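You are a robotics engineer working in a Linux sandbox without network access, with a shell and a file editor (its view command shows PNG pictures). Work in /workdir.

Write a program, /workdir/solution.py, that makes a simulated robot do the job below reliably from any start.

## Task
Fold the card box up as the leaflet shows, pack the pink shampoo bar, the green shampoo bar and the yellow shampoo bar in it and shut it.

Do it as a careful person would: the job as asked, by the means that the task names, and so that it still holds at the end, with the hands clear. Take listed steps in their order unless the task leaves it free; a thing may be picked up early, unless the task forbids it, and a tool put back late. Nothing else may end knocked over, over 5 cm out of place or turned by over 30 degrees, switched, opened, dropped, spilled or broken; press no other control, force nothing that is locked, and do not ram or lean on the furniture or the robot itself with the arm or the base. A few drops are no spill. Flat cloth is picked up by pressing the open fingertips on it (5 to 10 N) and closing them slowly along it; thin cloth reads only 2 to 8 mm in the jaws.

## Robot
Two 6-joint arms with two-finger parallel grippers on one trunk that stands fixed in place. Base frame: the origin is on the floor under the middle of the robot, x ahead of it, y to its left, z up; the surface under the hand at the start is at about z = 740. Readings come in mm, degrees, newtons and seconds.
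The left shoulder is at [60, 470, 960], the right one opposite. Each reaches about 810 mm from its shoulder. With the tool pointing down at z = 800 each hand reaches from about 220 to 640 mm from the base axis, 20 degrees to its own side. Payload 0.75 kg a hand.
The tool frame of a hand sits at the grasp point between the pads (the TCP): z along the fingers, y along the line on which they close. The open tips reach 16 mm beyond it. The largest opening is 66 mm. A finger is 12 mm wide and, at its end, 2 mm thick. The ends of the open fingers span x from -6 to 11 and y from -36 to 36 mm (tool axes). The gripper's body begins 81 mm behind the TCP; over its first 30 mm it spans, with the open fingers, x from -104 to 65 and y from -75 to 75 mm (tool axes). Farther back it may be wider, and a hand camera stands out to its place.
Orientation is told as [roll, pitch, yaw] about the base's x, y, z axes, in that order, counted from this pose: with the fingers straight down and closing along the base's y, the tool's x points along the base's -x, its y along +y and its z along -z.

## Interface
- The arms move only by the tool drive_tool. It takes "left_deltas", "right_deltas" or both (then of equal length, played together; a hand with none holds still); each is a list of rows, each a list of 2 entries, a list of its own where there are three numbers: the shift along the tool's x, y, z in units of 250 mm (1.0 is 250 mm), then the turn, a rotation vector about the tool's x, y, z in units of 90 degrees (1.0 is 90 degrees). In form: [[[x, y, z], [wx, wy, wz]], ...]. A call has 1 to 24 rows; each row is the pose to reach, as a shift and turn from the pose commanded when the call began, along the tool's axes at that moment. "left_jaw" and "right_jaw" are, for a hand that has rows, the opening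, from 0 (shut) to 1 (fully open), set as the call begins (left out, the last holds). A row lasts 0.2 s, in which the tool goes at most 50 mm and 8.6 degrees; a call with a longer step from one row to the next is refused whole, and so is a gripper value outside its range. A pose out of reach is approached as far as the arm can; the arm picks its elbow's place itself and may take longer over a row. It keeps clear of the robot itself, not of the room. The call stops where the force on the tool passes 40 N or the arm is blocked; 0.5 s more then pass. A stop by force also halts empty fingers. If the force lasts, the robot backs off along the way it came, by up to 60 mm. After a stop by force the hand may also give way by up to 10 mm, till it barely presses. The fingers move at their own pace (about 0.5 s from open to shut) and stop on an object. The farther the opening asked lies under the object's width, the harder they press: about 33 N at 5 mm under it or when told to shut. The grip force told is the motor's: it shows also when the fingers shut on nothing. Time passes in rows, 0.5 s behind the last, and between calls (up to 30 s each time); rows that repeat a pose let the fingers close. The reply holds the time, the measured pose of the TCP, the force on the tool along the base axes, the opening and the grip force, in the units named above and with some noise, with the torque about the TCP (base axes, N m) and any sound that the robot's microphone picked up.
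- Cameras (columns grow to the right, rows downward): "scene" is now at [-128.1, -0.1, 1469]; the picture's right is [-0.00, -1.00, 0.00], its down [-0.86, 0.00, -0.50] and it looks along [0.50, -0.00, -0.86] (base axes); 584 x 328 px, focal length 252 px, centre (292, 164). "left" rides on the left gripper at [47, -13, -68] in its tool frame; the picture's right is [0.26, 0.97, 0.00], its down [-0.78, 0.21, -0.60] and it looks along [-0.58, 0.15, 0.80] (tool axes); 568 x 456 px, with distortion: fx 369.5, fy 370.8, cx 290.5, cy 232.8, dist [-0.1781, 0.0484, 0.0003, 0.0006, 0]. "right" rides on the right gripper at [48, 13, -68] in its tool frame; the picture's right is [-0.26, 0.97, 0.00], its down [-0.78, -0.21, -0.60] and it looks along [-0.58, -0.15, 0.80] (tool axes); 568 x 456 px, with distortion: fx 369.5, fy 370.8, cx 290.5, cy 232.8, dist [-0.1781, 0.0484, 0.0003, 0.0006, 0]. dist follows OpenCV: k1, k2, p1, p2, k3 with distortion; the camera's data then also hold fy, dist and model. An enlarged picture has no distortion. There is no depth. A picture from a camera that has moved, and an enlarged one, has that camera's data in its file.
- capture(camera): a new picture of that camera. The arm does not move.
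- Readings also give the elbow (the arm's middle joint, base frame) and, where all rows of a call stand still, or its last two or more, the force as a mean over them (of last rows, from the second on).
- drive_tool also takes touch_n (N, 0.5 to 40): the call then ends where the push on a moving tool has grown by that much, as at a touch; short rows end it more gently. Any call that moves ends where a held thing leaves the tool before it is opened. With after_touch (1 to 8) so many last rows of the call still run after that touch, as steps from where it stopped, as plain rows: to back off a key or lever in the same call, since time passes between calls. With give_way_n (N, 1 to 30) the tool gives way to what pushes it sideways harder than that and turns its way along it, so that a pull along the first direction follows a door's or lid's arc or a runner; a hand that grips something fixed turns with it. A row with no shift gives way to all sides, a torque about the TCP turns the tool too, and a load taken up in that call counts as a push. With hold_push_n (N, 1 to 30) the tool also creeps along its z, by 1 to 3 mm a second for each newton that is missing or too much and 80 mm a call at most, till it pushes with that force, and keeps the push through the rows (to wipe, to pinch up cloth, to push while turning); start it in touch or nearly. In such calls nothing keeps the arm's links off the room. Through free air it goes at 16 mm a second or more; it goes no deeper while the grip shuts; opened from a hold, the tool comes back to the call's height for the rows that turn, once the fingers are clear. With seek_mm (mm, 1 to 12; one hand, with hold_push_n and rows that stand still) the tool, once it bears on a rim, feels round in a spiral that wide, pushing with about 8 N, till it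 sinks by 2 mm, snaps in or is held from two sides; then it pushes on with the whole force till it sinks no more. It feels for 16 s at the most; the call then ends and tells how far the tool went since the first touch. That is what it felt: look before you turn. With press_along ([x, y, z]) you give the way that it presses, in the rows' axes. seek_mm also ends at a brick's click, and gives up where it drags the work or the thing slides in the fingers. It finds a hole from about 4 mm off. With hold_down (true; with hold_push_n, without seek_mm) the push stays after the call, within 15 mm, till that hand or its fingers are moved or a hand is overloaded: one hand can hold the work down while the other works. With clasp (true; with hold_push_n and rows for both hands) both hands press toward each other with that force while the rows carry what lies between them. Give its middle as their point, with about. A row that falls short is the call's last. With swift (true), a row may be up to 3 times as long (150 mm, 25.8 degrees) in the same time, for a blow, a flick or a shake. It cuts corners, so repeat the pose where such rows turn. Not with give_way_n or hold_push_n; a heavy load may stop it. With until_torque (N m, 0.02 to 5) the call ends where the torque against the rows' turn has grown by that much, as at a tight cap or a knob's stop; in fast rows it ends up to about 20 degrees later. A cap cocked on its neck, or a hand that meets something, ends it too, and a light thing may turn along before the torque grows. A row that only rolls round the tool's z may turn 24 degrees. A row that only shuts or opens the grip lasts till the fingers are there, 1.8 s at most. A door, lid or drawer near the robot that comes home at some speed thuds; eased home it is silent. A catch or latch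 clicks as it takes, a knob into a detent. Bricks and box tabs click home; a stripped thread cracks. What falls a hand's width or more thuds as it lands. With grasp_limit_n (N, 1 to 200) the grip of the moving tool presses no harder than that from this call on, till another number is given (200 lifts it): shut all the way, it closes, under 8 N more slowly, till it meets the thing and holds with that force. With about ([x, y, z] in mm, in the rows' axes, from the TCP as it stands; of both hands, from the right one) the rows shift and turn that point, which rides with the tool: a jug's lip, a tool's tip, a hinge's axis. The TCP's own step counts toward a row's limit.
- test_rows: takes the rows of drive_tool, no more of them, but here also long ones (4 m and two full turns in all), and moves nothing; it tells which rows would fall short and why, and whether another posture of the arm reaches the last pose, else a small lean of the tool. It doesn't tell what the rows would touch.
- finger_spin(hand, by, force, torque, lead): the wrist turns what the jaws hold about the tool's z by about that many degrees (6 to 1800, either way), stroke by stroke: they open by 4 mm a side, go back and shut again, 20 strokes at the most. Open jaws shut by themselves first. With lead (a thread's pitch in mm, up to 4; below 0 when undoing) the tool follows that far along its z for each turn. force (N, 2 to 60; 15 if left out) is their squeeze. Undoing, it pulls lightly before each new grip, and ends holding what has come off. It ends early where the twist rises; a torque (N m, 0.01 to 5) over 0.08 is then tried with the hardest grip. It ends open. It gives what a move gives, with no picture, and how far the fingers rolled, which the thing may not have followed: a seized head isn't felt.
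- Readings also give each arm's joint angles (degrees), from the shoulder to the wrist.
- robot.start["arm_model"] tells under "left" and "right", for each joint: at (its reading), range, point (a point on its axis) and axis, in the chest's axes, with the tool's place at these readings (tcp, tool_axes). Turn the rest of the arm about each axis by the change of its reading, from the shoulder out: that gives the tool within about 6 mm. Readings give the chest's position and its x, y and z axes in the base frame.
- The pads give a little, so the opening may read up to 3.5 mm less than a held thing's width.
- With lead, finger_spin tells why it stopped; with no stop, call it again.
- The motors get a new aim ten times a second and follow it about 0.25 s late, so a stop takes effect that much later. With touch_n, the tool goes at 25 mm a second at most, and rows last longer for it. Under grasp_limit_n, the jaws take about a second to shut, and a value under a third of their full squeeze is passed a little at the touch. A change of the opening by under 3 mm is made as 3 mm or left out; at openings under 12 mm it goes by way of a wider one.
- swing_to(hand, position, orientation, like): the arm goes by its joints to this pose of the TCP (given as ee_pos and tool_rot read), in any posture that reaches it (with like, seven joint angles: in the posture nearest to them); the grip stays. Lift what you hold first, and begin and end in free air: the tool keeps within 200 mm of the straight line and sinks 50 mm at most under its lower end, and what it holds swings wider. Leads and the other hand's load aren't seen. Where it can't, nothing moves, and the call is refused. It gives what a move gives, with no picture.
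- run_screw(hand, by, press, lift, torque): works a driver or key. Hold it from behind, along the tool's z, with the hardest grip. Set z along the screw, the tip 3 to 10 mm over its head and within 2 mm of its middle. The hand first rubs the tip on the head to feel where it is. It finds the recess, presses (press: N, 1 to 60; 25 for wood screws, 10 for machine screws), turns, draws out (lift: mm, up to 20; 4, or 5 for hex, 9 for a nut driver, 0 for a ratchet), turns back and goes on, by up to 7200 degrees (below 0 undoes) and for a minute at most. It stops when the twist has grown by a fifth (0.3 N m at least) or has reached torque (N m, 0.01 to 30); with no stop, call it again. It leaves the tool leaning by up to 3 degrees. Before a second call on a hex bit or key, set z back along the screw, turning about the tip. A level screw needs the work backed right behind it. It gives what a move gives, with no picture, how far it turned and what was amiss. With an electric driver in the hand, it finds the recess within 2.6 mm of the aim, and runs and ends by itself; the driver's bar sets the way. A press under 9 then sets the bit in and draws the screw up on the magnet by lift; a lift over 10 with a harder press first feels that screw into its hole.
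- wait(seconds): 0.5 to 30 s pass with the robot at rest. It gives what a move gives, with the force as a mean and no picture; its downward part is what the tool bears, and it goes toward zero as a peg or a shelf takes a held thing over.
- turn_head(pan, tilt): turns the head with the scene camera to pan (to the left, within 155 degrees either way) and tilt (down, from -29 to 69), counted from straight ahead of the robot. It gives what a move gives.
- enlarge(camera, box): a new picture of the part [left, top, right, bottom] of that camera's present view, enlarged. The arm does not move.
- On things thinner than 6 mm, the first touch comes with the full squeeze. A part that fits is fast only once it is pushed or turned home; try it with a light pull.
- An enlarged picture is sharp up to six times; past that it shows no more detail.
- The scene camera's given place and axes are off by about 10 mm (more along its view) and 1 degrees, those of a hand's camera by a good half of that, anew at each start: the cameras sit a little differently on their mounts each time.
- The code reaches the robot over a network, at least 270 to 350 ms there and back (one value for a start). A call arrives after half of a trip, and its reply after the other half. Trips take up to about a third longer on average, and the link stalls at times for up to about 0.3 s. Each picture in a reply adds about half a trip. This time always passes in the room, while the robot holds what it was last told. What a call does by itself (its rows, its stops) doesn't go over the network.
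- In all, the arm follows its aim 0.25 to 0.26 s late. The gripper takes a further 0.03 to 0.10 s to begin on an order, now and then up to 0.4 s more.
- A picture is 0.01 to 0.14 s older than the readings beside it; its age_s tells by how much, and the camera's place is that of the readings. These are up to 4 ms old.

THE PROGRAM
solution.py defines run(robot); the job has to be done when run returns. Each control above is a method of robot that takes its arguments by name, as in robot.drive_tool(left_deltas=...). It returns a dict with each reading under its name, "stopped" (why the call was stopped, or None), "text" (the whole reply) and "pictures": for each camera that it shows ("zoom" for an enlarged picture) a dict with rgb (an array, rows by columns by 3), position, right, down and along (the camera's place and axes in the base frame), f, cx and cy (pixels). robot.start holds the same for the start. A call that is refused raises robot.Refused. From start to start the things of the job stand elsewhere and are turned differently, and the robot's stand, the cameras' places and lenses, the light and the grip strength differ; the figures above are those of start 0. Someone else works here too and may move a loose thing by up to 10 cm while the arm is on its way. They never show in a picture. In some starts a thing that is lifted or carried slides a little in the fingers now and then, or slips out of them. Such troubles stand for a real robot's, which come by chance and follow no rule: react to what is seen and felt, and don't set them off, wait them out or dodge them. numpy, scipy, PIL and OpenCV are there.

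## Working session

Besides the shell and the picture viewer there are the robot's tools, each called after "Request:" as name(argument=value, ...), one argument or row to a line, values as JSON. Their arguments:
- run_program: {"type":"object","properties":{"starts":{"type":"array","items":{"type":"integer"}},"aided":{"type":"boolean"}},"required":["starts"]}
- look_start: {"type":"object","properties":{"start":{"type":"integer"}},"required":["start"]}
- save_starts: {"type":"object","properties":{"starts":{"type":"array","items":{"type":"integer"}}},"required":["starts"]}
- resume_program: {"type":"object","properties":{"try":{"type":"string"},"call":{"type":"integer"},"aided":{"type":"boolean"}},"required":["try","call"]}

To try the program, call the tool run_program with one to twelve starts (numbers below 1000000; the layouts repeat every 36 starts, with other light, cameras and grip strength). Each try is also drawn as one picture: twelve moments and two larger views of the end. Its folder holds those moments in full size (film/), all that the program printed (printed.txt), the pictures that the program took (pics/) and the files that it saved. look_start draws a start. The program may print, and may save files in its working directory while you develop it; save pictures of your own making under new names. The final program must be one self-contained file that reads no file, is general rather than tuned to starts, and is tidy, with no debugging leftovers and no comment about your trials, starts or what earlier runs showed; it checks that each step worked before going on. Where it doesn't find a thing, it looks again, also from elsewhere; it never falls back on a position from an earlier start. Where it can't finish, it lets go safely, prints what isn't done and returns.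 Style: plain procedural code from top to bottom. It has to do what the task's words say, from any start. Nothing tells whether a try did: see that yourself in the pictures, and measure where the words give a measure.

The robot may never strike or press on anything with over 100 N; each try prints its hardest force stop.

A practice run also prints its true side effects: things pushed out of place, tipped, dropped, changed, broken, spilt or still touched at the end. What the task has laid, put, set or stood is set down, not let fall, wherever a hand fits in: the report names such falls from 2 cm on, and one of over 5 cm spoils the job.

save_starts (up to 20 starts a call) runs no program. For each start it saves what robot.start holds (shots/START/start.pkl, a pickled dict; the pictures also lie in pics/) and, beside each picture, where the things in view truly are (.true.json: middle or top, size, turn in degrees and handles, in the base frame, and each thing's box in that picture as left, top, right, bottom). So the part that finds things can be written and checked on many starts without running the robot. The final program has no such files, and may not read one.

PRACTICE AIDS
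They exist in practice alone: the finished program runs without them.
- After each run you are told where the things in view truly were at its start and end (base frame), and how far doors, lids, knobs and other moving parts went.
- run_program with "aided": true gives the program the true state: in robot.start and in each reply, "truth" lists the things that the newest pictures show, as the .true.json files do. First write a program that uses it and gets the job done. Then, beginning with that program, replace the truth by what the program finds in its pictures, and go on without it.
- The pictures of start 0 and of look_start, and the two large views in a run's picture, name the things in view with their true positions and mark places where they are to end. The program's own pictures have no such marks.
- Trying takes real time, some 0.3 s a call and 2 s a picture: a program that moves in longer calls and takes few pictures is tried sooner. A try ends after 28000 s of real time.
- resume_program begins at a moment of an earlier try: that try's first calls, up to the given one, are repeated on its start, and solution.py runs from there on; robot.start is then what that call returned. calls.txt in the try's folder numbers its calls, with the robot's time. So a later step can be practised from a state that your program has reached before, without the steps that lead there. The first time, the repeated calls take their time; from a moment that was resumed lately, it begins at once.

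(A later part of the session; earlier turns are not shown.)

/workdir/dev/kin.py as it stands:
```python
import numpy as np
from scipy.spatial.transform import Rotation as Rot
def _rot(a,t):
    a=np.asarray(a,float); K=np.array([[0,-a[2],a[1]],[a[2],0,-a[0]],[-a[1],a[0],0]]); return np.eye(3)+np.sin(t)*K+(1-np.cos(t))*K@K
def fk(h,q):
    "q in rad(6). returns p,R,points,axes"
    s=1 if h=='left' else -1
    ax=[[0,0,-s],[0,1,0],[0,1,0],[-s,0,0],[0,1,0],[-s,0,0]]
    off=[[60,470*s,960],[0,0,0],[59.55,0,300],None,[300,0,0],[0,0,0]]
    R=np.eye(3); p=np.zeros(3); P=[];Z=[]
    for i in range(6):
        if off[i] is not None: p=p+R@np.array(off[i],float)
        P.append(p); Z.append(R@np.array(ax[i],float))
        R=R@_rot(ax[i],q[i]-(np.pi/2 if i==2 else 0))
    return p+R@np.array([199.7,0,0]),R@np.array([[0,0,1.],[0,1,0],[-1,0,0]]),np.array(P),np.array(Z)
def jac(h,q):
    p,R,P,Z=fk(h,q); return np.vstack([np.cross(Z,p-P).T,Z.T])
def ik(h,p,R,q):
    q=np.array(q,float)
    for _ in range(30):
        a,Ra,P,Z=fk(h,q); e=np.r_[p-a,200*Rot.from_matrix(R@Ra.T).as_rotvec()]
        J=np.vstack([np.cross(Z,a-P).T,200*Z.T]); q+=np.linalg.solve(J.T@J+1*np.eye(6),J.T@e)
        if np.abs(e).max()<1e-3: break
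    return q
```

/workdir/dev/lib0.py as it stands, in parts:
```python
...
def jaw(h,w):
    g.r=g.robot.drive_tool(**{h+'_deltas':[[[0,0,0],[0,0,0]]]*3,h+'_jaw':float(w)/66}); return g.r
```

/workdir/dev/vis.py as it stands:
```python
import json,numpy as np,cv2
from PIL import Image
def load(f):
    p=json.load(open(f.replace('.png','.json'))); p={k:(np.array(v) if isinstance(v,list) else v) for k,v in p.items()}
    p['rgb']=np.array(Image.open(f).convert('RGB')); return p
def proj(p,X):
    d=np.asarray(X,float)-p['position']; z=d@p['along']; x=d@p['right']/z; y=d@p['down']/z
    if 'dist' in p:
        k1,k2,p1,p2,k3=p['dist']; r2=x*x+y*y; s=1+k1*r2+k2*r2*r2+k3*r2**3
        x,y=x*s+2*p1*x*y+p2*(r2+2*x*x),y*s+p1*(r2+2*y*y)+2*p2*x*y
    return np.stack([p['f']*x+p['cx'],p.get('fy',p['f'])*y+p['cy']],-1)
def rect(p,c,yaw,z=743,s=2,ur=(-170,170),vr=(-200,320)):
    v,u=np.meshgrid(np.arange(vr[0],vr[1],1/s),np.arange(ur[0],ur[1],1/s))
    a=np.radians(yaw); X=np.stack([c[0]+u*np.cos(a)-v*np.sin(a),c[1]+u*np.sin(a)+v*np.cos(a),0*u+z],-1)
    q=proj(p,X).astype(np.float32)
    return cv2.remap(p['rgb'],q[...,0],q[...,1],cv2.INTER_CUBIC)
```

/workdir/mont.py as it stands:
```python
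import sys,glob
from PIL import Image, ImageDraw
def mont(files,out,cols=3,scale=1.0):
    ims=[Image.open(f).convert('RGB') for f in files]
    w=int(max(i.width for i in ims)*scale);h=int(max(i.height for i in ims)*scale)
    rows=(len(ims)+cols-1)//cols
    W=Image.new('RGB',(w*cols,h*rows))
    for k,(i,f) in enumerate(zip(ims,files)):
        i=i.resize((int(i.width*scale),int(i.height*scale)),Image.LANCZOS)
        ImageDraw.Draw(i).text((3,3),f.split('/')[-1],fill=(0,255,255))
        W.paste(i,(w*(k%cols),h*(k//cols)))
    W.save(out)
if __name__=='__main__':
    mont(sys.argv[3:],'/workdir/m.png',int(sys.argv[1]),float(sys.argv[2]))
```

```bash
cd /workdir
cat > dev/lib2.py <<'E'
import numpy as np, json, warnings, pickle
from scipy.spatial.transform import Rotation as Rot
warnings.simplefilter('ignore')
np.set_printoptions(precision=1,suppress=True,linewidth=200)
R0=np.diag([-1.,1.,-1.])
A=lambda *v: np.array(v,float)
UP=A(0,0,1)
def rpy2R(r): return Rot.from_euler('xyz',r,degrees=True).as_matrix()@R0
def R2rpy(R): return Rot.from_matrix(R@R0).as_euler('xyz',degrees=True)
def rv(v): return Rot.from_rotvec(np.radians(v)).as_matrix()
def logR(R): return np.degrees(Rot.from_matrix(R).as_rotvec())
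def unit(v): v=np.asarray(v,float); return v/np.linalg.norm(v)
def frame(z,y):
    z=unit(z); y=np.asarray(y,float); y=unit(y-z*(y@z)); return np.column_stack([np.cross(y,z),y,z])
def _rot(a,t):
    K=np.array([[0,-a[2],a[1]],[a[2],0,-a[0]],[-a[1],a[0],0.]]); return np.eye(3)+np.sin(t)*K+(1-np.cos(t))*K@K
def fk(h,q):
    s=1 if h=='left' else -1
    ax=[[0,0,-s],[0,1,0],[0,1,0],[-s,0,0],[0,1,0],[-s,0,0]]
    off=[[60,470*s,960],[0,0,0],[59.55,0,300],[0,0,0],[300,0,0],[0,0,0]]
    R=np.eye(3); p=np.zeros(3); P=[];Z=[]
    for i in range(6):
        p=p+R@off[i]; P.append(p); Z.append(R@ax[i])
        R=R@_rot(ax[i],np.radians(q[i]-(90 if i==2 else 0)))
    return p+R[:,0]*199.7,R@np.array([[0,0,1.],[0,1,0],[-1,0,0]]),np.array(P),np.array(Z)
def ik(h,p,R,q):
    q=np.array(q,float)
    for _ in range(25):
        a,Ra,P,Z=fk(h,q); e=np.r_[p-a,200*np.radians(logR(R@Ra.T))]
        if np.abs(e).max()<0.02: break
        J=np.vstack([np.cross(Z,a-P).T,200*Z.T]); q+=np.degrees(np.linalg.solve(J.T@J+25*np.eye(6),J.T@e))
    return q
FRIC=A(.22,.75,.55,.25,.22,.3)
def sag(h,q):
    p,R,P,Z=fk(h,q); lev=lambda x,j:(np.cross(x-P[j],-UP)@Z[j])/1000*9.81
    hand=p-R[:,2]*110-R[:,0]*15
    return A(0,.16*(lev(P[2],1)*.9+lev(P[4],1)*.45+lev(hand,1)*.65),.2*(lev(P[4],2)*.45+lev(hand,2)*.65),.9*.65*lev(hand,3),.08*.65*lev(hand,4),0)
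class G: pass
g=G()
H=('left','right')
def init(robot):
    g.robot=robot; g.T={}; g.log=[]; upd(robot.start)
    g.C={h:pose(h) for h in H}; g.W={h:pose(h) for h in H}; g.q={h:qm(h) for h in H}; g.s={h:np.zeros(6) for h in H}; g.b={h:np.zeros(6) for h in H}
def upd(r):
    g.r=r
    for t in r.get('truth') or []: g.T[t['name'].replace('card box ','')]=t
    return r
def pose(h): return np.array(g.r[h+'_ee_pos'],float), rpy2R(g.r[h+'_tool_rot'])
def qm(h): return ik(h,*pose(h),np.delete(g.r[h+'_joint angles'],2))
def swing(h,p,R,**k):
    p=np.array(p,float); c=p+A(0,0,7)
    upd(g.robot.swing_to(hand=h,position=[float(x) for x in c],orientation=[float(x) for x in R2rpy(R)],**k)); g.C[h]=(c,R)
    g.W[h]=pose(h); g.q[h]=qm(h); g.s[h]=np.zeros(6); g.b[h]=np.zeros(6)
    return go(h,p,R)
def show(h,tag=''):
    r=g.r; p,R=pose(h)
    print(tag,h[0],'t',r['t'],'p',r[h+'_ee_pos'],'e',(p-g.W[h][0]).round(1),logR(R@g.W[h][1].T).round(1),'F',np.round(r[h+'_contact_force']),'w',r[h+'_width'],(r['stopped'] or '')[:80])
def interp(a,b,step,astep):
    w=logR(b[1]@a[1].T); n=int(np.ceil(max(np.linalg.norm(b[0]-a[0])/step,np.linalg.norm(w)/astep,1e-6)))
    return [(a[0]+(b[0]-a[0])*k/n,rv(w*k/n)@a[1]) for k in range(1,n+1)]
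def path(P,step=30,astep=6,jaw={},hold=0,**kw):
    rows={}
    for h,W in P.items():
        c=g.W[h]; rows[h]=[]; q=g.q[h]; s=g.s[h]; last=g.C[h]
        for w in W:
            w=(np.array(w[0],float),w[1])
            for x in interp(c,w,step,astep):
                q2=ik(h,*x,q); s=np.clip(s+(q2-q)/0.25,-1,1); q=q2
                cm=fk(h,q-sag(h,q)+FRIC*s+g.b[h])[:2]
                for y in interp(last,cm,48,8.4): rows[h].append((y,x,q,s))
                last=cm
            c=w
    n=max(len(r) for r in rows.values())+hold
    for h in rows: rows[h]+=[rows[h][-1]]*(n-len(rows[h]))
    for i in range(0,n,24):
        a={}
        for h in rows:
            p,R=g.C[h]
            a[h+'_deltas']=[[(R.T@(y[0][0]-p)/250).tolist(),(logR(R.T@y[0][1])/90).tolist()] for y in rows[h][i:i+24]]
            if h in jaw: a[h+'_jaw']=float(np.clip(jaw[h]/66,0,1))
        upd(g.robot.drive_tool(**a,**kw))
        for h in rows: g.C[h],g.W[h],g.q[h],g.s[h]=rows[h][i:i+24][-1]
        if g.r['stopped']:
            print('STOP',g.r['stopped'])
            for h in rows: g.C[h]=pose(h); g.W[h]=pose(h); g.q[h]=qm(h); g.s[h]=np.zeros(6)
            break
    return g.r
def go(h,p,R=None,jaw=None,**kw):
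    return path({h:[(p,g.W[h][1] if R is None else R)]},jaw={} if jaw is None else {h:jaw},**kw)
def by(h,d,**kw): return go(h,g.W[h][0]+d,**kw)
def grip(h,w,n=3,**kw): return path({h:[g.W[h]]},jaw={h:w},hold=n-1,**kw)
def trim(h):
    g.b[h]=g.b[h]+0.8*(g.q[h]-qm(h)); return go(h,*g.W[h])
def land(h,step=4,mx=60,press=0):
    "down until the tool lags; returns z read at contact"
    e0=pose(h)[0][2]-g.W[h][0][2]
    for k in range(int(mx/step)):
        by(h,A(0,0,-step)); e=pose(h)[0][2]-g.W[h][0][2]
        if k==0: e0=min(max(e0,e),2)
        if e-e0>2.5: break
    z=pose(h)[0][2]; p=g.W[h][0].copy(); p[2]=z-e0-press; go(h,p); return z
def cap(c): return upd(g.robot.capture(camera=c))
def zoom(X,half=260):
    p=g.scene; d=np.array(X,float)-p['position']; z=d@p['along']; u=p['f']*(d@p['right'])/z+p['cx']; v=p['f']*(d@p['down'])/z+p['cy']; w=p['f']*half/z
    return upd(g.robot.enlarge(camera='scene',box=[int(u-w),int(v-w*.56),int(u+w),int(v+w*.56)]))
def head(pan,tilt):
    upd(g.robot.turn_head(pan=pan,tilt=tilt)); g.scene=cap('scene')['pictures']['scene']
def ang(tag=''):
    T={t['name'].replace('card box ',''):t for t in g.r.get('truth') or []}
    b=T.get('card box',{})
    print(tag,'   box',b.get('centre'),b.get('yaw'),b.get('tilt'),{n:t['now'] for n,t in T.items() if abs(t.get('now',0))>0.4})
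def B(u,v,z):
    b=g.T['card box']; return A(b['centre'][0],b['centre'][1],740+z)+rv([0,0,b['yaw']])@A(u,v,0)
def D(u,v,z): return rv([0,0,g.T['card box']['yaw']])@A(u,v,z)
def lean(d,t,ysign=1):
    "tool pointing down and along horizontal d by t deg; y (times ysign) in that plane, pointing up/ahead"
    d=unit(d); t=np.radians(t)
    return frame(d*np.sin(t)-UP*np.cos(t),ysign*(d*np.cos(t)+UP*np.sin(t)))
def log(tag):
    g.log.append(dict(tag=tag,C=dict(g.C),W=dict(g.W),r={k:v for k,v in g.r.items() if k not in('text',)}))
def dump(): pickle.dump(g.log,open('log.pkl','wb'))
E
cat > dev/e4.py <<'E'
def run(robot):
    init(robot)
    head(0,52)
    L,h='left','right'
    swing(h,[380,-380,950],R0)
    R=lean(A(.5,-.85,0),30,-1)
    swing(L,B(0,0,40),R); grip(L,0); show(L)
    land(L,press=3); show(L)
    R=lean(D(0,-1,0),50); tip=A(0,-34,16)
    swing(h,B(0,300,15)-R@tip,R); show(h)
    land(h,press=0.5); show(h)
    for k in range(5):
        by(h,D(0,-5,0),step=5); show(h); cap(h); ang()
    for k in range(4):
        by(h,D(0,-1,3),step=5); show(h); cap(h); ang()
    zoom(B(0,100,0))
E
cat dev/lib2.py dev/e4.py > solution.py
```

```text
(no output)
```

Request:
run_program(
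  starts=[8],
  aided=true,
)

```text
start 8: the program ran to its end; ended at 46 s after 44 calls; force stops 0; side effects: none; picture: runs/010_start8/film.png
truly, at the start (base frame, mm): card box middle [400.0, 9.0, 741.0], turned 172.0 degrees; shampoo bar middle [300.0, 353.0, 759.0], turned -102.0 degrees; card box inside top [400.0, 7.0, 743.0], turned 172.0 degrees; shampoo bar middle [386.0, 325.0, 759.0], turned -116.0 degrees; shampoo bar middle [471.0, 297.0, 759.0], turned -105.0 degrees; card box right side middle [282.0, 26.0, 741.0], turned to 0.0 degrees (shut 90.0, open 0.0); card box right back ear middle [269.0, -66.0, 741.0], turned to 0.0 degrees (shut 90.0, open 0.0); card box right front ear middle [297.0, 122.0, 741.0], turned to -0.0 degrees (shut 90.0, open 0.0); drying board middle [386.0, 325.0, 744.0], turned -108.0 degrees; card box back wall middle [387.0, -84.0, 741.0], turned to -0.0 degrees (shut 90.0, open 0.0); card box front wall middle [414.0, 102.0, 741.0], turned to -0.0 degrees (shut 90.0, open 0.0); card box right lid wing middle [265.0, -159.0, 741.0], turned to 0.0 degrees (shut 90.0, open 0.0); card box wall top middle [418.0, 128.0, 741.0], turned to -0.0 degrees (shut 90.0, open 0.0); card box inner wall middle [422.0, 153.0, 741.0], turned to 0.0 degrees (shut 90.0, open 0.0); card box lid middle [374.0, -172.0, 741.0], turned to 0.0 degrees (shut 90.0, open 0.0); card box left side middle [518.0, -8.0, 741.0], turned to 0.0 degrees (shut 90.0, open 0.0)
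truly, at the end (base frame, mm): card box middle [402.0, 13.0, 742.0], turned 172.0 degrees; shampoo bar middle [300.0, 353.0, 759.0], turned -102.0 degrees; card box inside top [402.0, 11.0, 743.0], turned 172.0 degrees; shampoo bar middle [386.0, 325.0, 759.0], turned -116.0 degrees; shampoo bar middle [471.0, 297.0, 759.0], turned -105.0 degrees; card box lid flap middle [364.0, -252.0, 741.0], turned to -0.0 degrees (shut 90.0, open 0.0); card box back wall middle [389.0, -80.0, 742.0], turned to -0.0 degrees (shut 90.0, open 0.0); card box front wall middle [416.0, 106.0, 741.0], turned to 0.0 degrees (shut 90.0, open 0.0); card box lid middle [376.0, -168.0, 741.0], turned to 0.0 degrees (shut 90.0, open 0.0); card box left side middle [520.0, -4.0, 742.0], turned to 0.0 degrees (shut 90.0, open 0.0); card box right side middle [284.0, 30.0, 742.0], turned to 0.0 degrees (shut 90.0, open 0.0); card box wall top middle [420.0, 132.0, 741.0], turned to -0.0 degrees (shut 90.0, open 0.0); card box left lid wing middle [483.0, -187.0, 741.0], turned to 0.0 degrees (shut 90.0, open 0.0); card box left back ear middle [507.0, -97.0, 742.0], turned to 0.0 degrees (shut 90.0, open 0.0); card box right back ear middle [271.0, -62.0, 742.0], turned to 0.0 degrees (shut 90.0, open 0.0); card box inner wall middle [423.0, 157.0, 742.0], turned to -0.0 degrees (shut 90.0, open 0.0)
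truly, parts that move: card box right side turns from 90 (shut) to 0 (open) degrees: 0 at the start, 0 to 0 on the way, 0 at the end; card box right back ear turns from 90 (shut) to 0 (open) degrees: 0 at the start, 0 to 0 on the way, 0 at the end; card box right front ear turns from 90 (shut) to 0 (open) degrees: -0 at the start, -0 to -0 on the way, -0 at the end; card box back wall turns from 90 (shut) to 0 (open) degrees: -0 at the start, -0 to -0 on the way, -0 at the end; card box front wall turns from 90 (shut) to 0 (open) degrees: -0 at the start, -0 to -0 on the way, 0 at the end; card box right lid wing turns from 90 (shut) to 0 (open) degrees: 0 at the start, 0 to 0 on the way, 0 at the end; card box wall top turns from 90 (shut) to 0 (open) degrees: -0 at the start, -0 to -0 on the way, -0 at the end; card box inner wall turns from 90 (shut) to 0 (open) degrees: 0 at the start, 0 to 0 on the way, -0 at the end
 l t 10.4 p [400.8, 8.1, 781.3] e [ 0.8 -0.9  1.3] [-0.3 -0.1  0. ] F [-4.  4.  2.] w 0.0 
 l t 19.8 p [401.8, 6.6, 754.6] e [ 1.8 -2.4  4.4] [-0.6 -0.4 -0.2] F [-2.  2.  0.] w 0.0 
 r t 23.6 p [360.8, -279.3, 790.7] e [-0.8  1.3 -0.6] [ 0.   0.1 -0.1] F [-2.  0.  4.] w 66.0 
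 r t 31.1 p [362.9, -281.1, 773.0] e [ 1.3 -0.5  0.7] [ 0.   0.  -0.1] F [ 1. -0. -6.] w 66.0 
 r t 32.1 p [364.7, -275.7, 774.0] e [ 2.4 -0.1  1.7] [-0.  -0.1 -0.4] F [-2. -1. -3.] w 66.0 
    box [402.0, 7.0, 741.0] 172.0 0 {}
 r t 33.8 p [366.4, -271.0, 773.9] e [ 3.4 -0.3  1.6] [-0.1 -0.3 -0.6] F [-4. -2. -0.] w 66.0 
    box [402.0, 7.0, 741.0] 172.0 0 {}
 r t 35.3 p [368.2, -266.6, 775.2] e [ 4.5 -0.9  2.9] [-0.1 -0.6 -0.4] F [-5. -3.  3.] w 66.0 
    box [402.0, 7.0, 741.0] 172.0 0 {}
 r t 36.8 p [367.0, -261.7, 773.4] e [ 2.6 -0.9  1.1] [ 0.1 -0.2 -0.6] F [-4. -3.  4.] w 66.0 
    box [402.0, 8.0, 742.0] 172.0 0 {}
 r t 38.4 p [367.6, -256.9, 772.8] e [ 2.5 -1.1  0.5] [-0.1 -0.2 -0.6] F [-4. -2.  6.] w 65.7 
    box [402.0, 13.0, 741.0] 172.0 0 {}
 r t 39.9 p [367.2, -256.3, 775.0] e [ 2.  -1.5 -0.3] [-0.1 -0.2 -0.3] F [-2. -1. -6.] w 66.0 
    box [402.0, 13.0, 742.0] 172.0 0 {}
 r t 41.4 p [368.1, -255.0, 778.0] e [ 2.8 -1.2 -0.3] [-0.1 -0.5 -0.2] F [ 1. -1. -6.] w 66.0 
    box [402.0, 13.0, 742.0] 172.0 0 {}
 r t 42.9 p [369.2, -253.3, 782.0] e [ 3.7 -0.5  0.7] [-0.  -0.8 -0.1] F [ 3. -0. -6.] w 66.0 
    box [402.0, 13.0, 742.0] 172.0 0 {}
 r t 44.5 p [369.8, -252.7, 785.2] e [ 4.2 -0.8  0.9] [-0.  -0.9 -0.2] F [ 4. -0. -6.] w 66.0 
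    box [402.0, 13.0, 742.0] 172.0 0 {}
```

```bash
cd /workdir && python3 mont.py 4 0.7 $(ls runs/010_start8/pics/*right.png | grep -v /000 | tail -7) runs/010_start8/pics/*zoom.png
```

```text
(no output)
```

View /workdir/m.png

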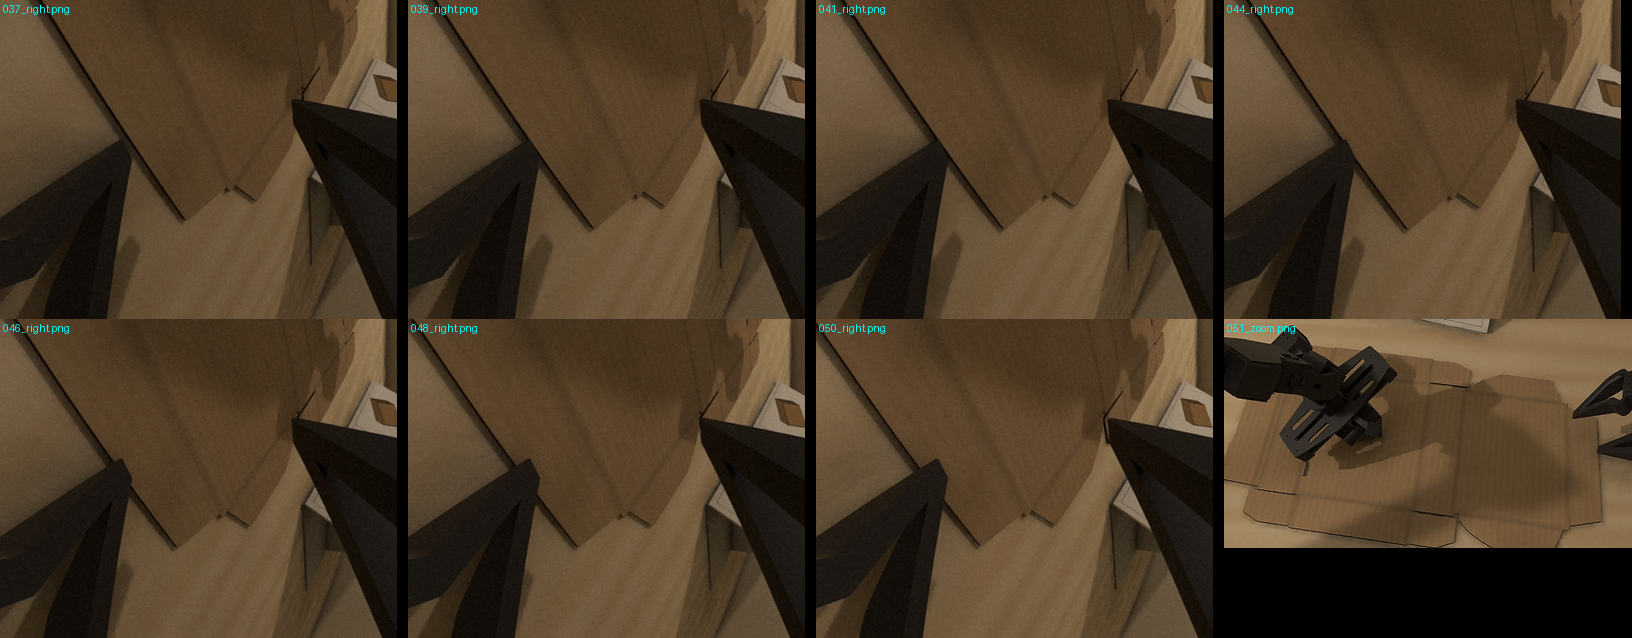

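```bash
cd /workdir && cat > dev/e4.py <<'E'
def run(robot):
    init(robot)
    head(0,52)
    L,h='left','right'
    swing(h,[380,-380,950],R0)
    R=lean(A(.5,-.85,0),30,-1)
    swing(L,B(0,0,25),R); grip(L,0); show(L)
    for k in range(7):
        by(L,A(0,0,-4)); show(L)
    R=lean(D(0,-1,0),50); tip=A(0,-34,16)
    swing(h,B(0,295,10)-R@tip,R); show(h)
    for k in range(4):
        by(h,A(0,0,-3.5)); show(h)
    for k in range(6):
        by(h,D(0,-5,0),step=5); show(h); cap(h); ang()
    for k in range(4):
        by(h,D(0,-1,3),step=5); show(h); cap(h); ang()
    show(L)
E
cat dev/lib2.py dev/e4.py > solution.py
```

```text
(no output)
```

Request:
run_program(
  starts=[8],
  aided=true,
)

```text
start 8: the program crashed; ended at 42 s after 40 calls; force stops 1, the hardest at 40 N; side effects: bar box is still touched; picture: runs/011_start8/film.png
truly, at the start (base frame, mm): card box middle [400.0, 9.0, 741.0], turned 172.0 degrees; shampoo bar middle [300.0, 353.0, 759.0], turned -102.0 degrees; card box inside top [400.0, 7.0, 743.0], turned 172.0 degrees; shampoo bar middle [386.0, 325.0, 759.0], turned -116.0 degrees; shampoo bar middle [471.0, 297.0, 759.0], turned -105.0 degrees; card box right side middle [282.0, 26.0, 741.0], turned to 0.0 degrees (shut 90.0, open 0.0); card box right back ear middle [269.0, -66.0, 741.0], turned to 0.0 degrees (shut 90.0, open 0.0); card box right front ear middle [297.0, 122.0, 741.0], turned to -0.0 degrees (shut 90.0, open 0.0); drying board middle [386.0, 325.0, 744.0], turned -108.0 degrees; card box back wall middle [387.0, -84.0, 741.0], turned to -0.0 degrees (shut 90.0, open 0.0); card box front wall middle [414.0, 102.0, 741.0], turned to -0.0 degrees (shut 90.0, open 0.0); card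 box right lid wing middle [265.0, -159.0, 741.0], turned to 0.0 degrees (shut 90.0, open 0.0); card box wall top middle [418.0, 128.0, 741.0], turned to -0.0 degrees (shut 90.0, open 0.0); card box inner wall middle [422.0, 153.0, 741.0], turned to 0.0 degrees (shut 90.0, open 0.0); card box lid middle [374.0, -172.0, 741.0], turned to 0.0 degrees (shut 90.0, open 0.0); card box left side middle [518.0, -8.0, 741.0], turned to 0.0 degrees (shut 90.0, open 0.0)
truly, at the end (base frame, mm): card box middle [415.0, -20.0, 741.0], turned 172.0 degrees; shampoo bar middle [300.0, 353.0, 759.0], turned -102.0 degrees; card box inside top [415.0, -22.0, 743.0], turned 172.0 degrees; shampoo bar middle [386.0, 325.0, 759.0], turned -116.0 degrees; shampoo bar middle [471.0, 297.0, 759.0], turned -105.0 degrees; card box lid flap middle [376.0, -285.0, 742.0], turned to -0.0 degrees (shut 90.0, open 0.0); card box front wall middle [429.0, 73.0, 742.0], turned to 0.0 degrees (shut 90.0, open 0.0); card box wall top middle [432.0, 99.0, 742.0], turned to -0.0 degrees (shut 90.0, open 0.0); card box right side middle [297.0, -3.0, 742.0], turned to 0.2 degrees (shut 90.0, open 0.0); card box lid middle [388.0, -201.0, 742.0], turned to 0.0 degrees (shut 90.0, open 0.0); card box back wall middle [401.0, -113.0, 741.0], turned to 0.0 degrees (shut 90.0, open 0.0); card box inner wall middle [436.0, 124.0, 742.0], turned to -0.0 degrees (shut 90.0, open 0.0); card box left side middle [533.0, -37.0, 742.0], turned to 0.2 degrees (shut 90.0, open 0.0); card box left lid wing middle [496.0, -220.0, 742.0], turned to 0.0 degrees (shut 90.0, open 0.0); card box right front ear middle [311.0, 93.0, 742.0], turned to 0.0 degrees (shut 90.0, open 0.0); card box left front ear middle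 [547.0, 59.0, 742.0], turned to 0.1 degrees (shut 90.0, open 0.0)
truly, parts that move: card box right side turns from 90 (shut) to 0 (open) degrees: 0 at the start, 0 to 0.2 on the way, 0.2 at the end; card box right back ear turns from 90 (shut) to 0 (open) degrees: 0 at the start, 0 to 0.3 on the way, 0.3 at the end; card box right front ear turns from 90 (shut) to 0 (open) degrees: -0 at the start, -0 to -0 on the way, 0 at the end; card box back wall turns from 90 (shut) to 0 (open) degrees: -0 at the start, -0 to -0 on the way, 0 at the end; card box front wall turns from 90 (shut) to 0 (open) degrees: -0 at the start, -0 to -0 on the way, 0 at the end; card box right lid wing turns from 90 (shut) to 0 (open) degrees: 0 at the start, 0 to 0 on the way, 0 at the end; card box wall top turns from 90 (shut) to 0 (open) degrees: -0 at the start, -0 to -0 on the way, -0 at the end; card box inner wall turns from 90 (shut) to 0 (open) degrees: 0 at the start, 0 to 0 on the way, -0 at the end
 w 66.0 
 r t 23.8 p [373.4, -299.4, 779.3] e [ 0.1  1.2 -0. ] [-0.   0.5 -0.1] F [-4.  0.  4.] w 66.0 
 r t 24.9 p [373.9, -299.6, 775.5] e [ 0.6  1.  -0.3] [-0.1  0.   0.2] F [-4. -0.  4.] w 66.0 
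 r t 26.0 p [373.8, -299.9, 772.6] e [0.5 0.7 0.3] [-0.2  0.   0.2] F [-5. -0.  7.] w 65.8 
 r t 27.0 p [376.2, -299.2, 772.3] e [ 2.2 -3.5 -0. ] [-0.   0.  -0.6] F [-7. -6. 10.] w 65.5 
    box [414.0, -19.0, 741.0] 172.0 0 {}
 r t 28.6 p [377.2, -299.1, 772.4] e [ 2.5 -8.4  0.1] [-0.   0.6 -1.4] F [-10. -10.  12.] w 65.2 
    box [414.0, -19.0, 741.0] 172.0 0 {}
 r t 30.1 p [377.7, -299.1, 772.2] e [  2.3 -13.3  -0.1] [-0.1  0.9 -1.7] F [-16. -16.  20.] w 65.2 
    box [414.0, -19.0, 741.0] 172.0 0 {}
 r t 31.6 p [380.3, -297.5, 772.1] e [  4.2 -16.7  -0.2] [-0.3  1.  -2.4] F [-15. -18.  19.] w 65.4 
    box [414.0, -19.0, 741.0] 172.0 0 {}
 r t 33.3 p [384.8, -292.9, 772.0] e [  8.  -17.   -0.3] [-0.3  0.6 -2.7] F [-10. -18.  18.] w 65.5 
    box [414.0, -19.0, 741.0] 172.0 0 {}
STOP stopped in row 1 (right hand): the force on the tool passed its limit at 40 N (the readings are from after the stop); the commanded pose is now the measured one
 r t 35.1 p [386.9, -290.4, 772.3] e [0. 0. 0.] [0. 0. 0.] F [1. 0. 1.] w 65.5 stopped in row 1 (right hand): the force on the tool passed its limit at 40 N (t
    box [415.0, -20.0, 741.0] 172.0 0 {}
 r t 36.7 p [389.9, -290.2, 780.4] e [ 2.9 -0.8  5.1] [ 0.2 -0.6 -0.2] F [ 4. -0. -5.] w 66.0 
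    box [415.0, -20.0, 741.0] 172.0 0 {}
 r t 38.3 p [390.5, -290.1, 782.9] e [ 3.3 -1.7  4.6] [ 0.3 -1.3 -0.2] F [ 4.  0. -6.] w 66.0 
    box [415.0, -20.0, 741.0] 172.0 0 {}
 r t 39.9 p [389.7, -289.0, 786.0] e [ 2.4 -1.6  4.7] [ 0.2 -1.2 -0.2] F [ 3. -0. -7.] w 66.0 
    box [415.0, -20.0, 741.0] 172.0 0 {}
 r t 41.4 p [389.7, -288.6, 789.2] e [ 2.2 -2.2  4.9] [ 0.1 -1.2 -0.1] F [ 4. -1. -7.] w 66.0 
    box [415.0, -20.0, 741.0] 172.0 0 {}
Traceback (most recent call last):
  File "solution.py", line 139, in run
    show(L)
    ~~~~^^^
  File "solution.py", line 56, in show
    r=g.r; p,R=pose(h)
               ~~~~^^^
  File "solution.py", line 48, in pose
    def pose(h): return np.array(g.r[h+'_ee_pos'],float), rpy2R(g.r[h+'_tool_rot'])
                                 ~~~^^^^^^^^^^^^^
KeyError: 'left_ee_pos'
```

```bash
cd /workdir && head -12 runs/011_start8/printed.txt; python3 mont.py 4 0.7 $(ls runs/011_start8/pics/*right.png | grep -v /000 | tail -8)
```

```text
 l t 10.6 p [401.0, 7.8, 767.0] e [ 1.  -1.2  2. ] [-0.4  0.1  0.5] F [-3.  3.  2.] w 0.0 
 l t 11.7 p [400.5, 8.4, 761.9] e [ 0.5 -0.6  0.9] [-0.2  0.3  0.4] F [-4.  6.  2.] w 0.0 
 l t 12.8 p [400.5, 8.1, 758.0] e [ 0.5 -0.9  1. ] [-0.3  0.1  0.2] F [-4.  5.  3.] w 0.0 
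 l t 13.8 p [400.6, 8.4, 754.7] e [ 0.6 -0.6  1.7] [-0.2 -0.1  0. ] F [-4.  5.  3.] w 0.0 
 l t 14.9 p [401.7, 6.5, 754.5] e [ 1.7 -2.5  5.5] [-0.6 -0.4  0.1] F [-6.  7.  7.] w 0.0 
 l t 15.9 p [403.2, 5.0, 754.2] e [ 3.2 -4.   9.2] [-1.  -0.7  0.1] F [-6.  7. 10.] w 0.0 
 l t 16.9 p [404.3, 3.4, 754.0] e [ 4.3 -5.6 13. ] [-1.4 -1.   0.1] F [-7.  8. 12.] w 0.0 
 l t 18.0 p [405.7, 1.4, 753.9] e [ 5.7 -7.6 16.9] [-1.8 -1.3  0.1] F [-7.  9. 17.] w 0.0 
 r t 21.7 p [372.5, -299.2, 786.1] e [-0.8  1.4 -0.2] [-0.1  0.   0.1] F [0. 1. 4.] w 66.0 
 r t 22.8 p [372.3, -299.5, 781.6] e [-1.   1.1 -1.2] [-0.   0.4 -0.1] F [-4.  0.  4.] w 66.0 
 r t 23.8 p [373.4, -299.4, 779.3] e [ 0.1  1.2 -0. ] [-0.   0.5 -0.1] F [-4.  0.  4.] w 66.0 
 r t 24.9 p [373.9, -299.6, 775.5] e [ 0.6  1.  -0.3] [-0.1  0.   0.2] F [-4. -0.  4.] w 66.0 
```

View /workdir/m.png

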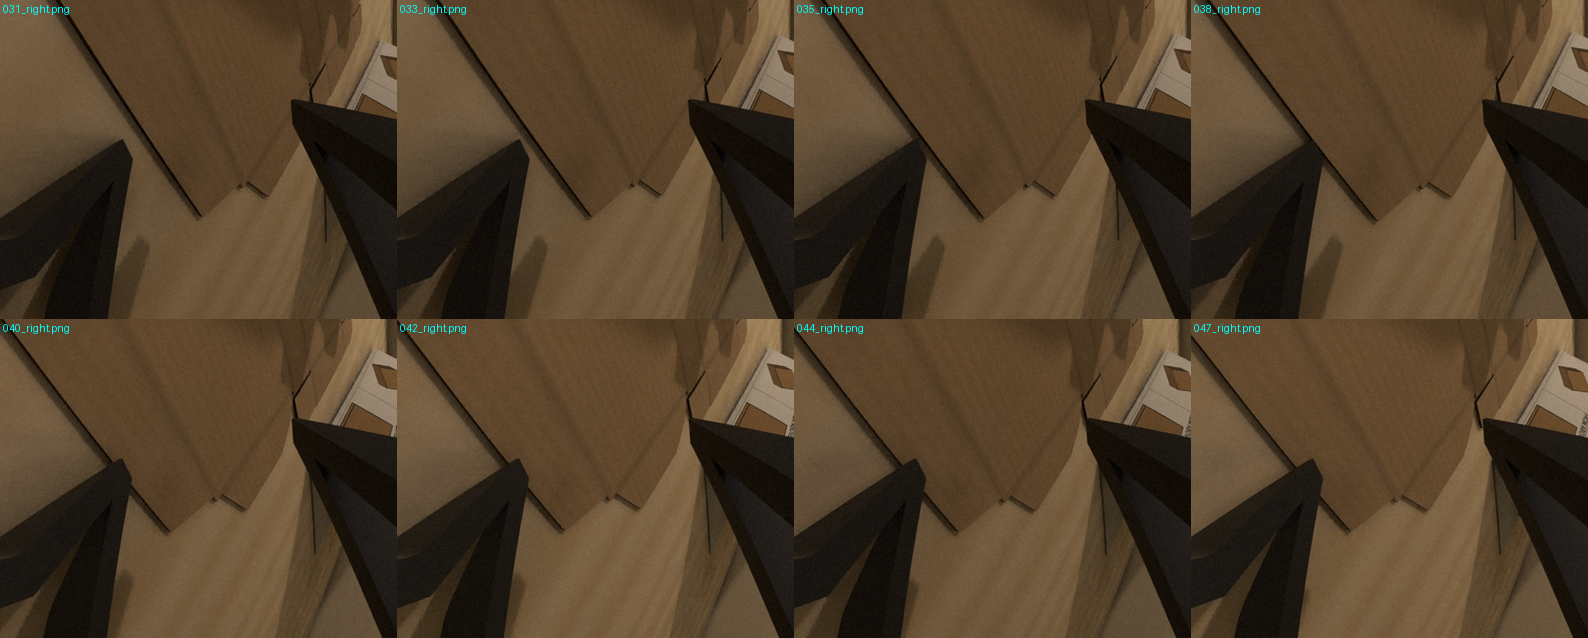

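```bash
cd /workdir && python3 - <<'E'
s=open('dev/lib2.py').read()
s=s.replace("""def upd(r):
    g.r=r
""","""def upd(r):
    g.r={**getattr(g,'r',{}),'truth':None,**r}
""")
open('dev/lib2.py','w').write(s)
E
cat > dev/e4.py <<'E'
def run(robot):
    init(robot)
    head(0,52)
    L,h='left','right'
    swing(h,[380,-380,950],R0)
    R=lean(A(.5,-.85,0),30,-1)
    swing(L,B(0,0,25),R); grip(L,0); show(L)
    p,Rc=A(420,-150,830),frame(A(0,1,-.1),A(1,0,0))
    swing(h,p,Rc)
    for k in range(7):
        by(L,A(0,0,-4)); show(L); 
        if k in (1,3,4,5,6): cap(h); ang()
    upd(robot.wait(seconds=3)); show(L); cap(h); ang()
    by(L,A(0,0,40));cap(h); ang()
    swing(L,B(0,0,25),frame(-UP,A(-1,0,0))); grip(L,66)
    for k in range(7):
        by(L,A(0,0,-4)); show(L); 
        if k in (1,3,5,6): cap(h); ang()
    upd(robot.wait(seconds=3)); show(L); cap(h); ang()
E
cat dev/lib2.py dev/e4.py > solution.py
```

```text
(no output)
```

Request:
run_program(
  starts=[8],
  aided=true,
)

```text
start 8: the program ran to its end; ended at 50 s after 41 calls; force stops 0; side effects: bar box is still touched; bar box flap is still touched; picture: runs/012_start8/film.png
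truly, at the start (base frame, mm): card box middle [400.0, 9.0, 741.0], turned 172.0 degrees; shampoo bar middle [300.0, 353.0, 759.0], turned -102.0 degrees; card box inside top [400.0, 7.0, 743.0], turned 172.0 degrees; shampoo bar middle [386.0, 325.0, 759.0], turned -116.0 degrees; shampoo bar middle [471.0, 297.0, 759.0], turned -105.0 degrees; card box right side middle [282.0, 26.0, 741.0], turned to 0.0 degrees (shut 90.0, open 0.0); card box right back ear middle [269.0, -66.0, 741.0], turned to 0.0 degrees (shut 90.0, open 0.0); card box right front ear middle [297.0, 122.0, 741.0], turned to -0.0 degrees (shut 90.0, open 0.0); drying board middle [386.0, 325.0, 744.0], turned -108.0 degrees; card box back wall middle [387.0, -84.0, 741.0], turned to -0.0 degrees (shut 90.0, open 0.0); card box front wall middle [414.0, 102.0, 741.0], turned to -0.0 degrees (shut 90.0, open 0.0); card box right lid wing middle [265.0, -159.0, 741.0], turned to 0.0 degrees (shut 90.0, open 0.0); card box wall top middle [418.0, 128.0, 741.0], turned to -0.0 degrees (shut 90.0, open 0.0); card box inner wall middle [422.0, 153.0, 741.0], turned to 0.0 degrees (shut 90.0, open 0.0); card box lid middle [374.0, -172.0, 741.0], turned to 0.0 degrees (shut 90.0, open 0.0); card box left side middle [518.0, -8.0, 741.0], turned to 0.0 degrees (shut 90.0, open 0.0)
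truly, at the end (base frame, mm): card box middle [418.0, -4.0, 741.0], turned 172.0 degrees; shampoo bar middle [300.0, 353.0, 759.0], turned -102.0 degrees; card box inside top [418.0, -6.0, 743.0], turned 172.0 degrees; shampoo bar middle [386.0, 325.0, 759.0], turned -116.0 degrees; shampoo bar middle [471.0, 297.0, 759.0], turned -105.0 degrees; card box back wall middle [405.0, -98.0, 741.0], turned to 0.1 degrees (shut 90.0, open 0.0); card box front wall middle [432.0, 89.0, 742.0], turned to 0.0 degrees (shut 90.0, open 0.0); card box left side middle [536.0, -22.0, 742.0], turned to 0.2 degrees (shut 90.0, open 0.0); card box right side middle [300.0, 13.0, 742.0], turned to 0.1 degrees (shut 90.0, open 0.0); card box lid middle [392.0, -186.0, 741.0], turned to -0.1 degrees (shut 90.0, open 0.0); card box wall top middle [436.0, 114.0, 742.0], turned to -0.0 degrees (shut 90.0, open 0.0); card box left lid wing middle [499.0, -204.0, 742.0], turned to 0.2 degrees (shut 90.0, open 0.0); card box left back ear middle [522.0, -114.0, 742.0], turned to 0.7 degrees (shut 90.0, open 0.0); card box right back ear middle [287.0, -80.0, 742.0], turned to 0.7 degrees (shut 90.0, open 0.0); card box inner wall middle [439.0, 140.0, 742.0], turned to -0.0 degrees (shut 90.0, open 0.0); card box left front ear middle [550.0, 74.0, 742.0], turned to 0.0 degrees (shut 90.0, open 0.0)
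truly, parts that move: card box right side turns from 90 (shut) to 0 (open) degrees: 0 at the start, 0 to 0.1 on the way, 0.1 at the end; card box right back ear turns from 90 (shut) to 0 (open) degrees: 0 at the start, 0 to 0.7 on the way, 0.7 at the end; card box right front ear turns from 90 (shut) to 0 (open) degrees: -0 at the start, -0 to 0.1 on the way, 0.1 at the end; card box back wall turns from 90 (shut) to 0 (open) degrees: -0 at the start, -0 to 0.1 on the way, 0.1 at the end; card box front wall turns from 90 (shut) to 0 (open) degrees: -0 at the start, -0 to -0 on the way, 0 at the end; card box right lid wing turns from 90 (shut) to 0 (open) degrees: 0 at the start, 0 to 0 on the way, 0 at the end; card box wall top turns from 90 (shut) to 0 (open) degrees: -0 at the start, -0 to -0 on the way, -0 at the end; card box inner wall turns from 90 (shut) to 0 (open) degrees: 0 at the start, 0 to 0 on the way, -0 at the end
0.0 
 l t 15.7 p [400.6, 6.8, 763.2] e [ 0.6 -2.2  2.2] [-0.6 -0.2  0. ] F [-3.  3.  4.] w 0.0 
 l t 16.7 p [400.5, 6.7, 759.8] e [ 0.5 -2.3  2.8] [-0.7 -0.3  0. ] F [-3.  3.  4.] w 0.0 
    box [417.0, -5.0, 742.0] 172.0 0 {'left back ear': 0.7, 'right back ear': 0.7}
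 l t 18.2 p [400.4, 7.0, 755.9] e [ 0.4 -2.   2.9] [-0.7 -0.3  0. ] F [-3.  3.  3.] w 0.0 
 l t 19.4 p [400.5, 6.4, 754.5] e [ 0.5 -2.6  5.5] [-0.8 -0.4 -0.1] F [-6.  8.  9.] w 0.0 
    box [417.0, -5.0, 742.0] 172.0 0 {'left back ear': 0.7, 'right back ear': 0.7}
 l t 20.9 p [401.2, 5.4, 754.1] e [ 1.2 -3.6  9.1] [-1.1 -0.5  0. ] F [-8. 11. 12.] w 0.0 
    box [417.0, -5.0, 741.0] 172.0 0 {'left back ear': 0.7, 'right back ear': 0.7}
 l t 22.4 p [402.2, 4.2, 754.0] e [ 2.2 -4.8 13. ] [-1.4 -0.8 -0.1] F [-10.  12.  17.] w 0.0 
    box [417.0, -5.0, 741.0] 172.0 0 {'left back ear': 0.7, 'right back ear': 0.7}
 l t 23.9 p [403.0, 3.2, 753.9] e [ 3.  -5.8 16.9] [-1.6 -1.   0. ] F [-11.  13.  19.] w 0.0 
    box [417.0, -5.0, 741.0] 172.0 0 {'left back ear': 0.7, 'right back ear': 0.7}
 l t 28.3 p [403.5, 2.8, 753.8] e [ 3.5 -6.2 16.8] [-1.7 -1.   0. ] F [-10.  11.  19.] w 0.0 
    box [417.0, -5.0, 741.0] 172.0 0 {'left back ear': 0.7, 'right back ear': 0.7}
    box [417.0, -5.0, 742.0] 172.0 0 {'left back ear': 0.7, 'right back ear': 0.7}
 l t 37.1 p [419.8, -6.7, 765.5] e [ 2.8 -1.7  4.5] [-0.6 -0.6  0.1] F [-7. 10.  2.] w 66.0 
 l t 38.1 p [418.9, -6.0, 759.2] e [ 1.9 -1.   2.2] [-0.3 -0.3  0.1] F [-11.  14.   2.] w 66.0 
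    box [417.0, -4.0, 742.0] 172.0 0 {'left back ear': 0.7, 'right back ear': 0.7}
 l t 39.6 p [418.6, -6.4, 757.5] e [ 1.6 -1.4  4.5] [-0.3 -0.3  0.1] F [-8. 13.  5.] w 66.0 
 l t 40.7 p [419.1, -6.8, 757.3] e [ 2.1 -1.8  8.3] [-0.4 -0.4  0.3] F [-11.  16.   8.] w 65.5 
    box [417.0, -4.0, 742.0] 172.0 0 {'left back ear': 0.7, 'right back ear': 0.7}
 l t 42.2 p [419.4, -6.7, 757.0] e [ 2.4 -1.7 12. ] [-0.4 -0.4  0.3] F [-11.  14.  11.] w 65.4 
 l t 43.3 p [419.8, -6.8, 756.8] e [ 2.8 -1.8 15.8] [-0.4 -0.5  0.4] F [-13.  18.  16.] w 65.0 
    box [418.0, -4.0, 741.0] 172.0 0 {'left back ear': 0.7, 'right back ear': 0.7}
 l t 44.8 p [420.0, -6.9, 757.0] e [ 3.  -1.9 20. ] [-0.4 -0.5  0.5] F [-13.  17.  19.] w 65.0 
    box [418.0, -4.0, 741.0] 172.0 0 {'left back ear': 0.7, 'right back ear': 0.7}
 l t 49.1 p [420.6, -7.3, 756.8] e [ 3.6 -2.3 19.8] [-0.5 -0.6  0.6] F [-10.  14.  18.] w 65.0 
    box [418.0, -4.0, 741.0] 172.0 0 {'left back ear': 0.7, 'right back ear': 0.7}
```

```bash
cd /workdir && head -3 runs/012_start8/printed.txt; python3 mont.py 4 0.7 $(ls runs/012_start8/pics/*right.png | grep -v /000 | sed -n '1p;2p;5p;6p;8p;9p;11p;12p')
```

```text
 l t 10.4 p [400.8, 6.7, 767.3] e [ 0.8 -2.3  2.3] [-0.7 -0.4  0. ] F [-2.  2.  3.] w 0.0 
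 l t 15.7 p [400.6, 6.8, 763.2] e [ 0.6 -2.2  2.2] [-0.6 -0.2  0. ] F [-3.  3.  4.] w 0.0 
 l t 16.7 p [400.5, 6.7, 759.8] e [ 0.5 -2.3  2.8] [-0.7 -0.3  0. ] F [-3.  3.  4.] w 0.0 
```

View /workdir/m.png

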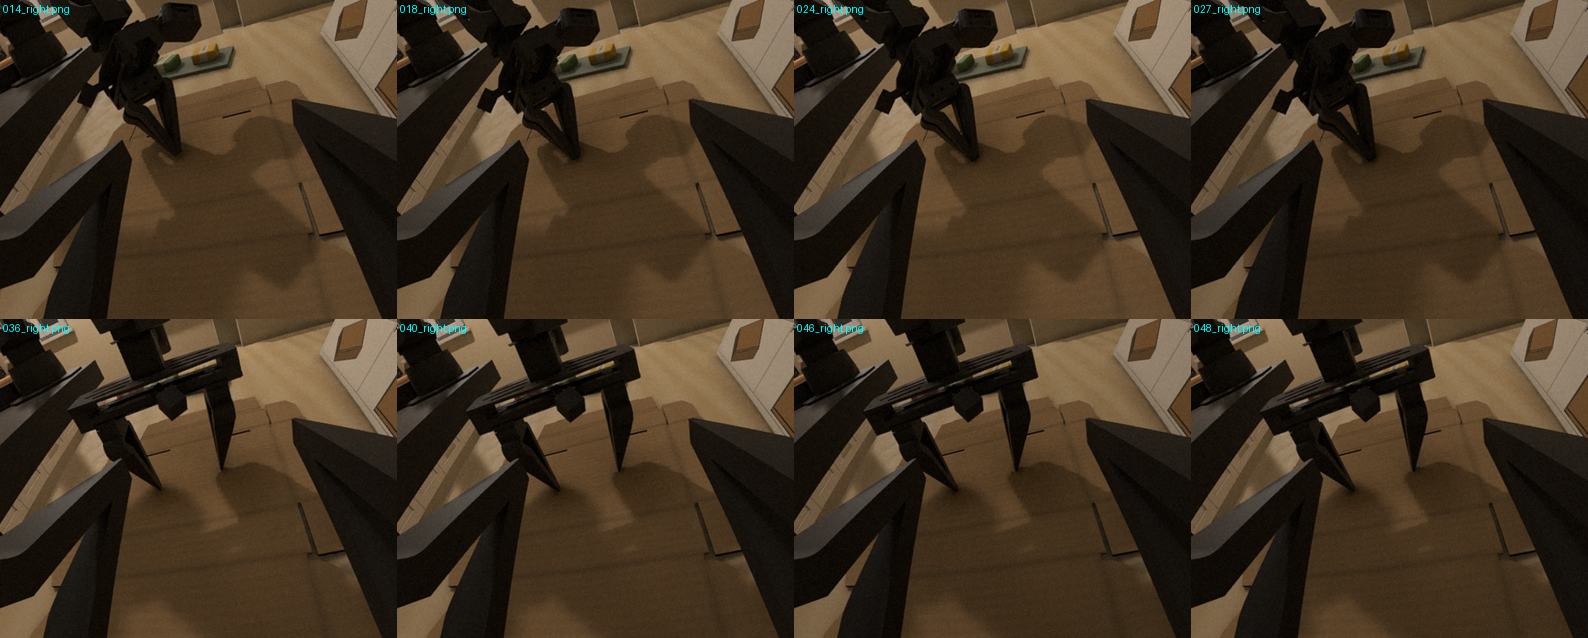

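```bash
cd /workdir
cat > t.py <<'E'
import sys; sys.path.insert(0,'dev')
from vis import *
fs=['runs/006_start1/pics/021_right.png','runs/004_start1/pics/011_zoom.png','runs/010_start8/pics/051_zoom.png','shots/3/pics/000_right.png']
rows=[]
for f in fs:
    im=load(f)['rgb'].astype(np.float32); im=cv2.GaussianBlur(im,(0,0),1.0); L=np.log(im+4)
    def n(x):
        m=im.sum(2)>150; a,b=np.percentile(x[m],[2,98]); return np.dstack([np.clip((x-a)/(b-a),0,1)*255]*3)
    r=np.hstack([im,n(L[...,0]-L[...,1]),n(L[...,0]-L[...,2])])
    r=cv2.copyMakeBorder(r,0,0,0,1752-r.shape[1],cv2.BORDER_CONSTANT)
    rows.append(r[:330])
Image.fromarray(np.vstack(rows).astype(np.uint8)).save('m.png')
E
python3 t.py
```

```text
(no output)
```

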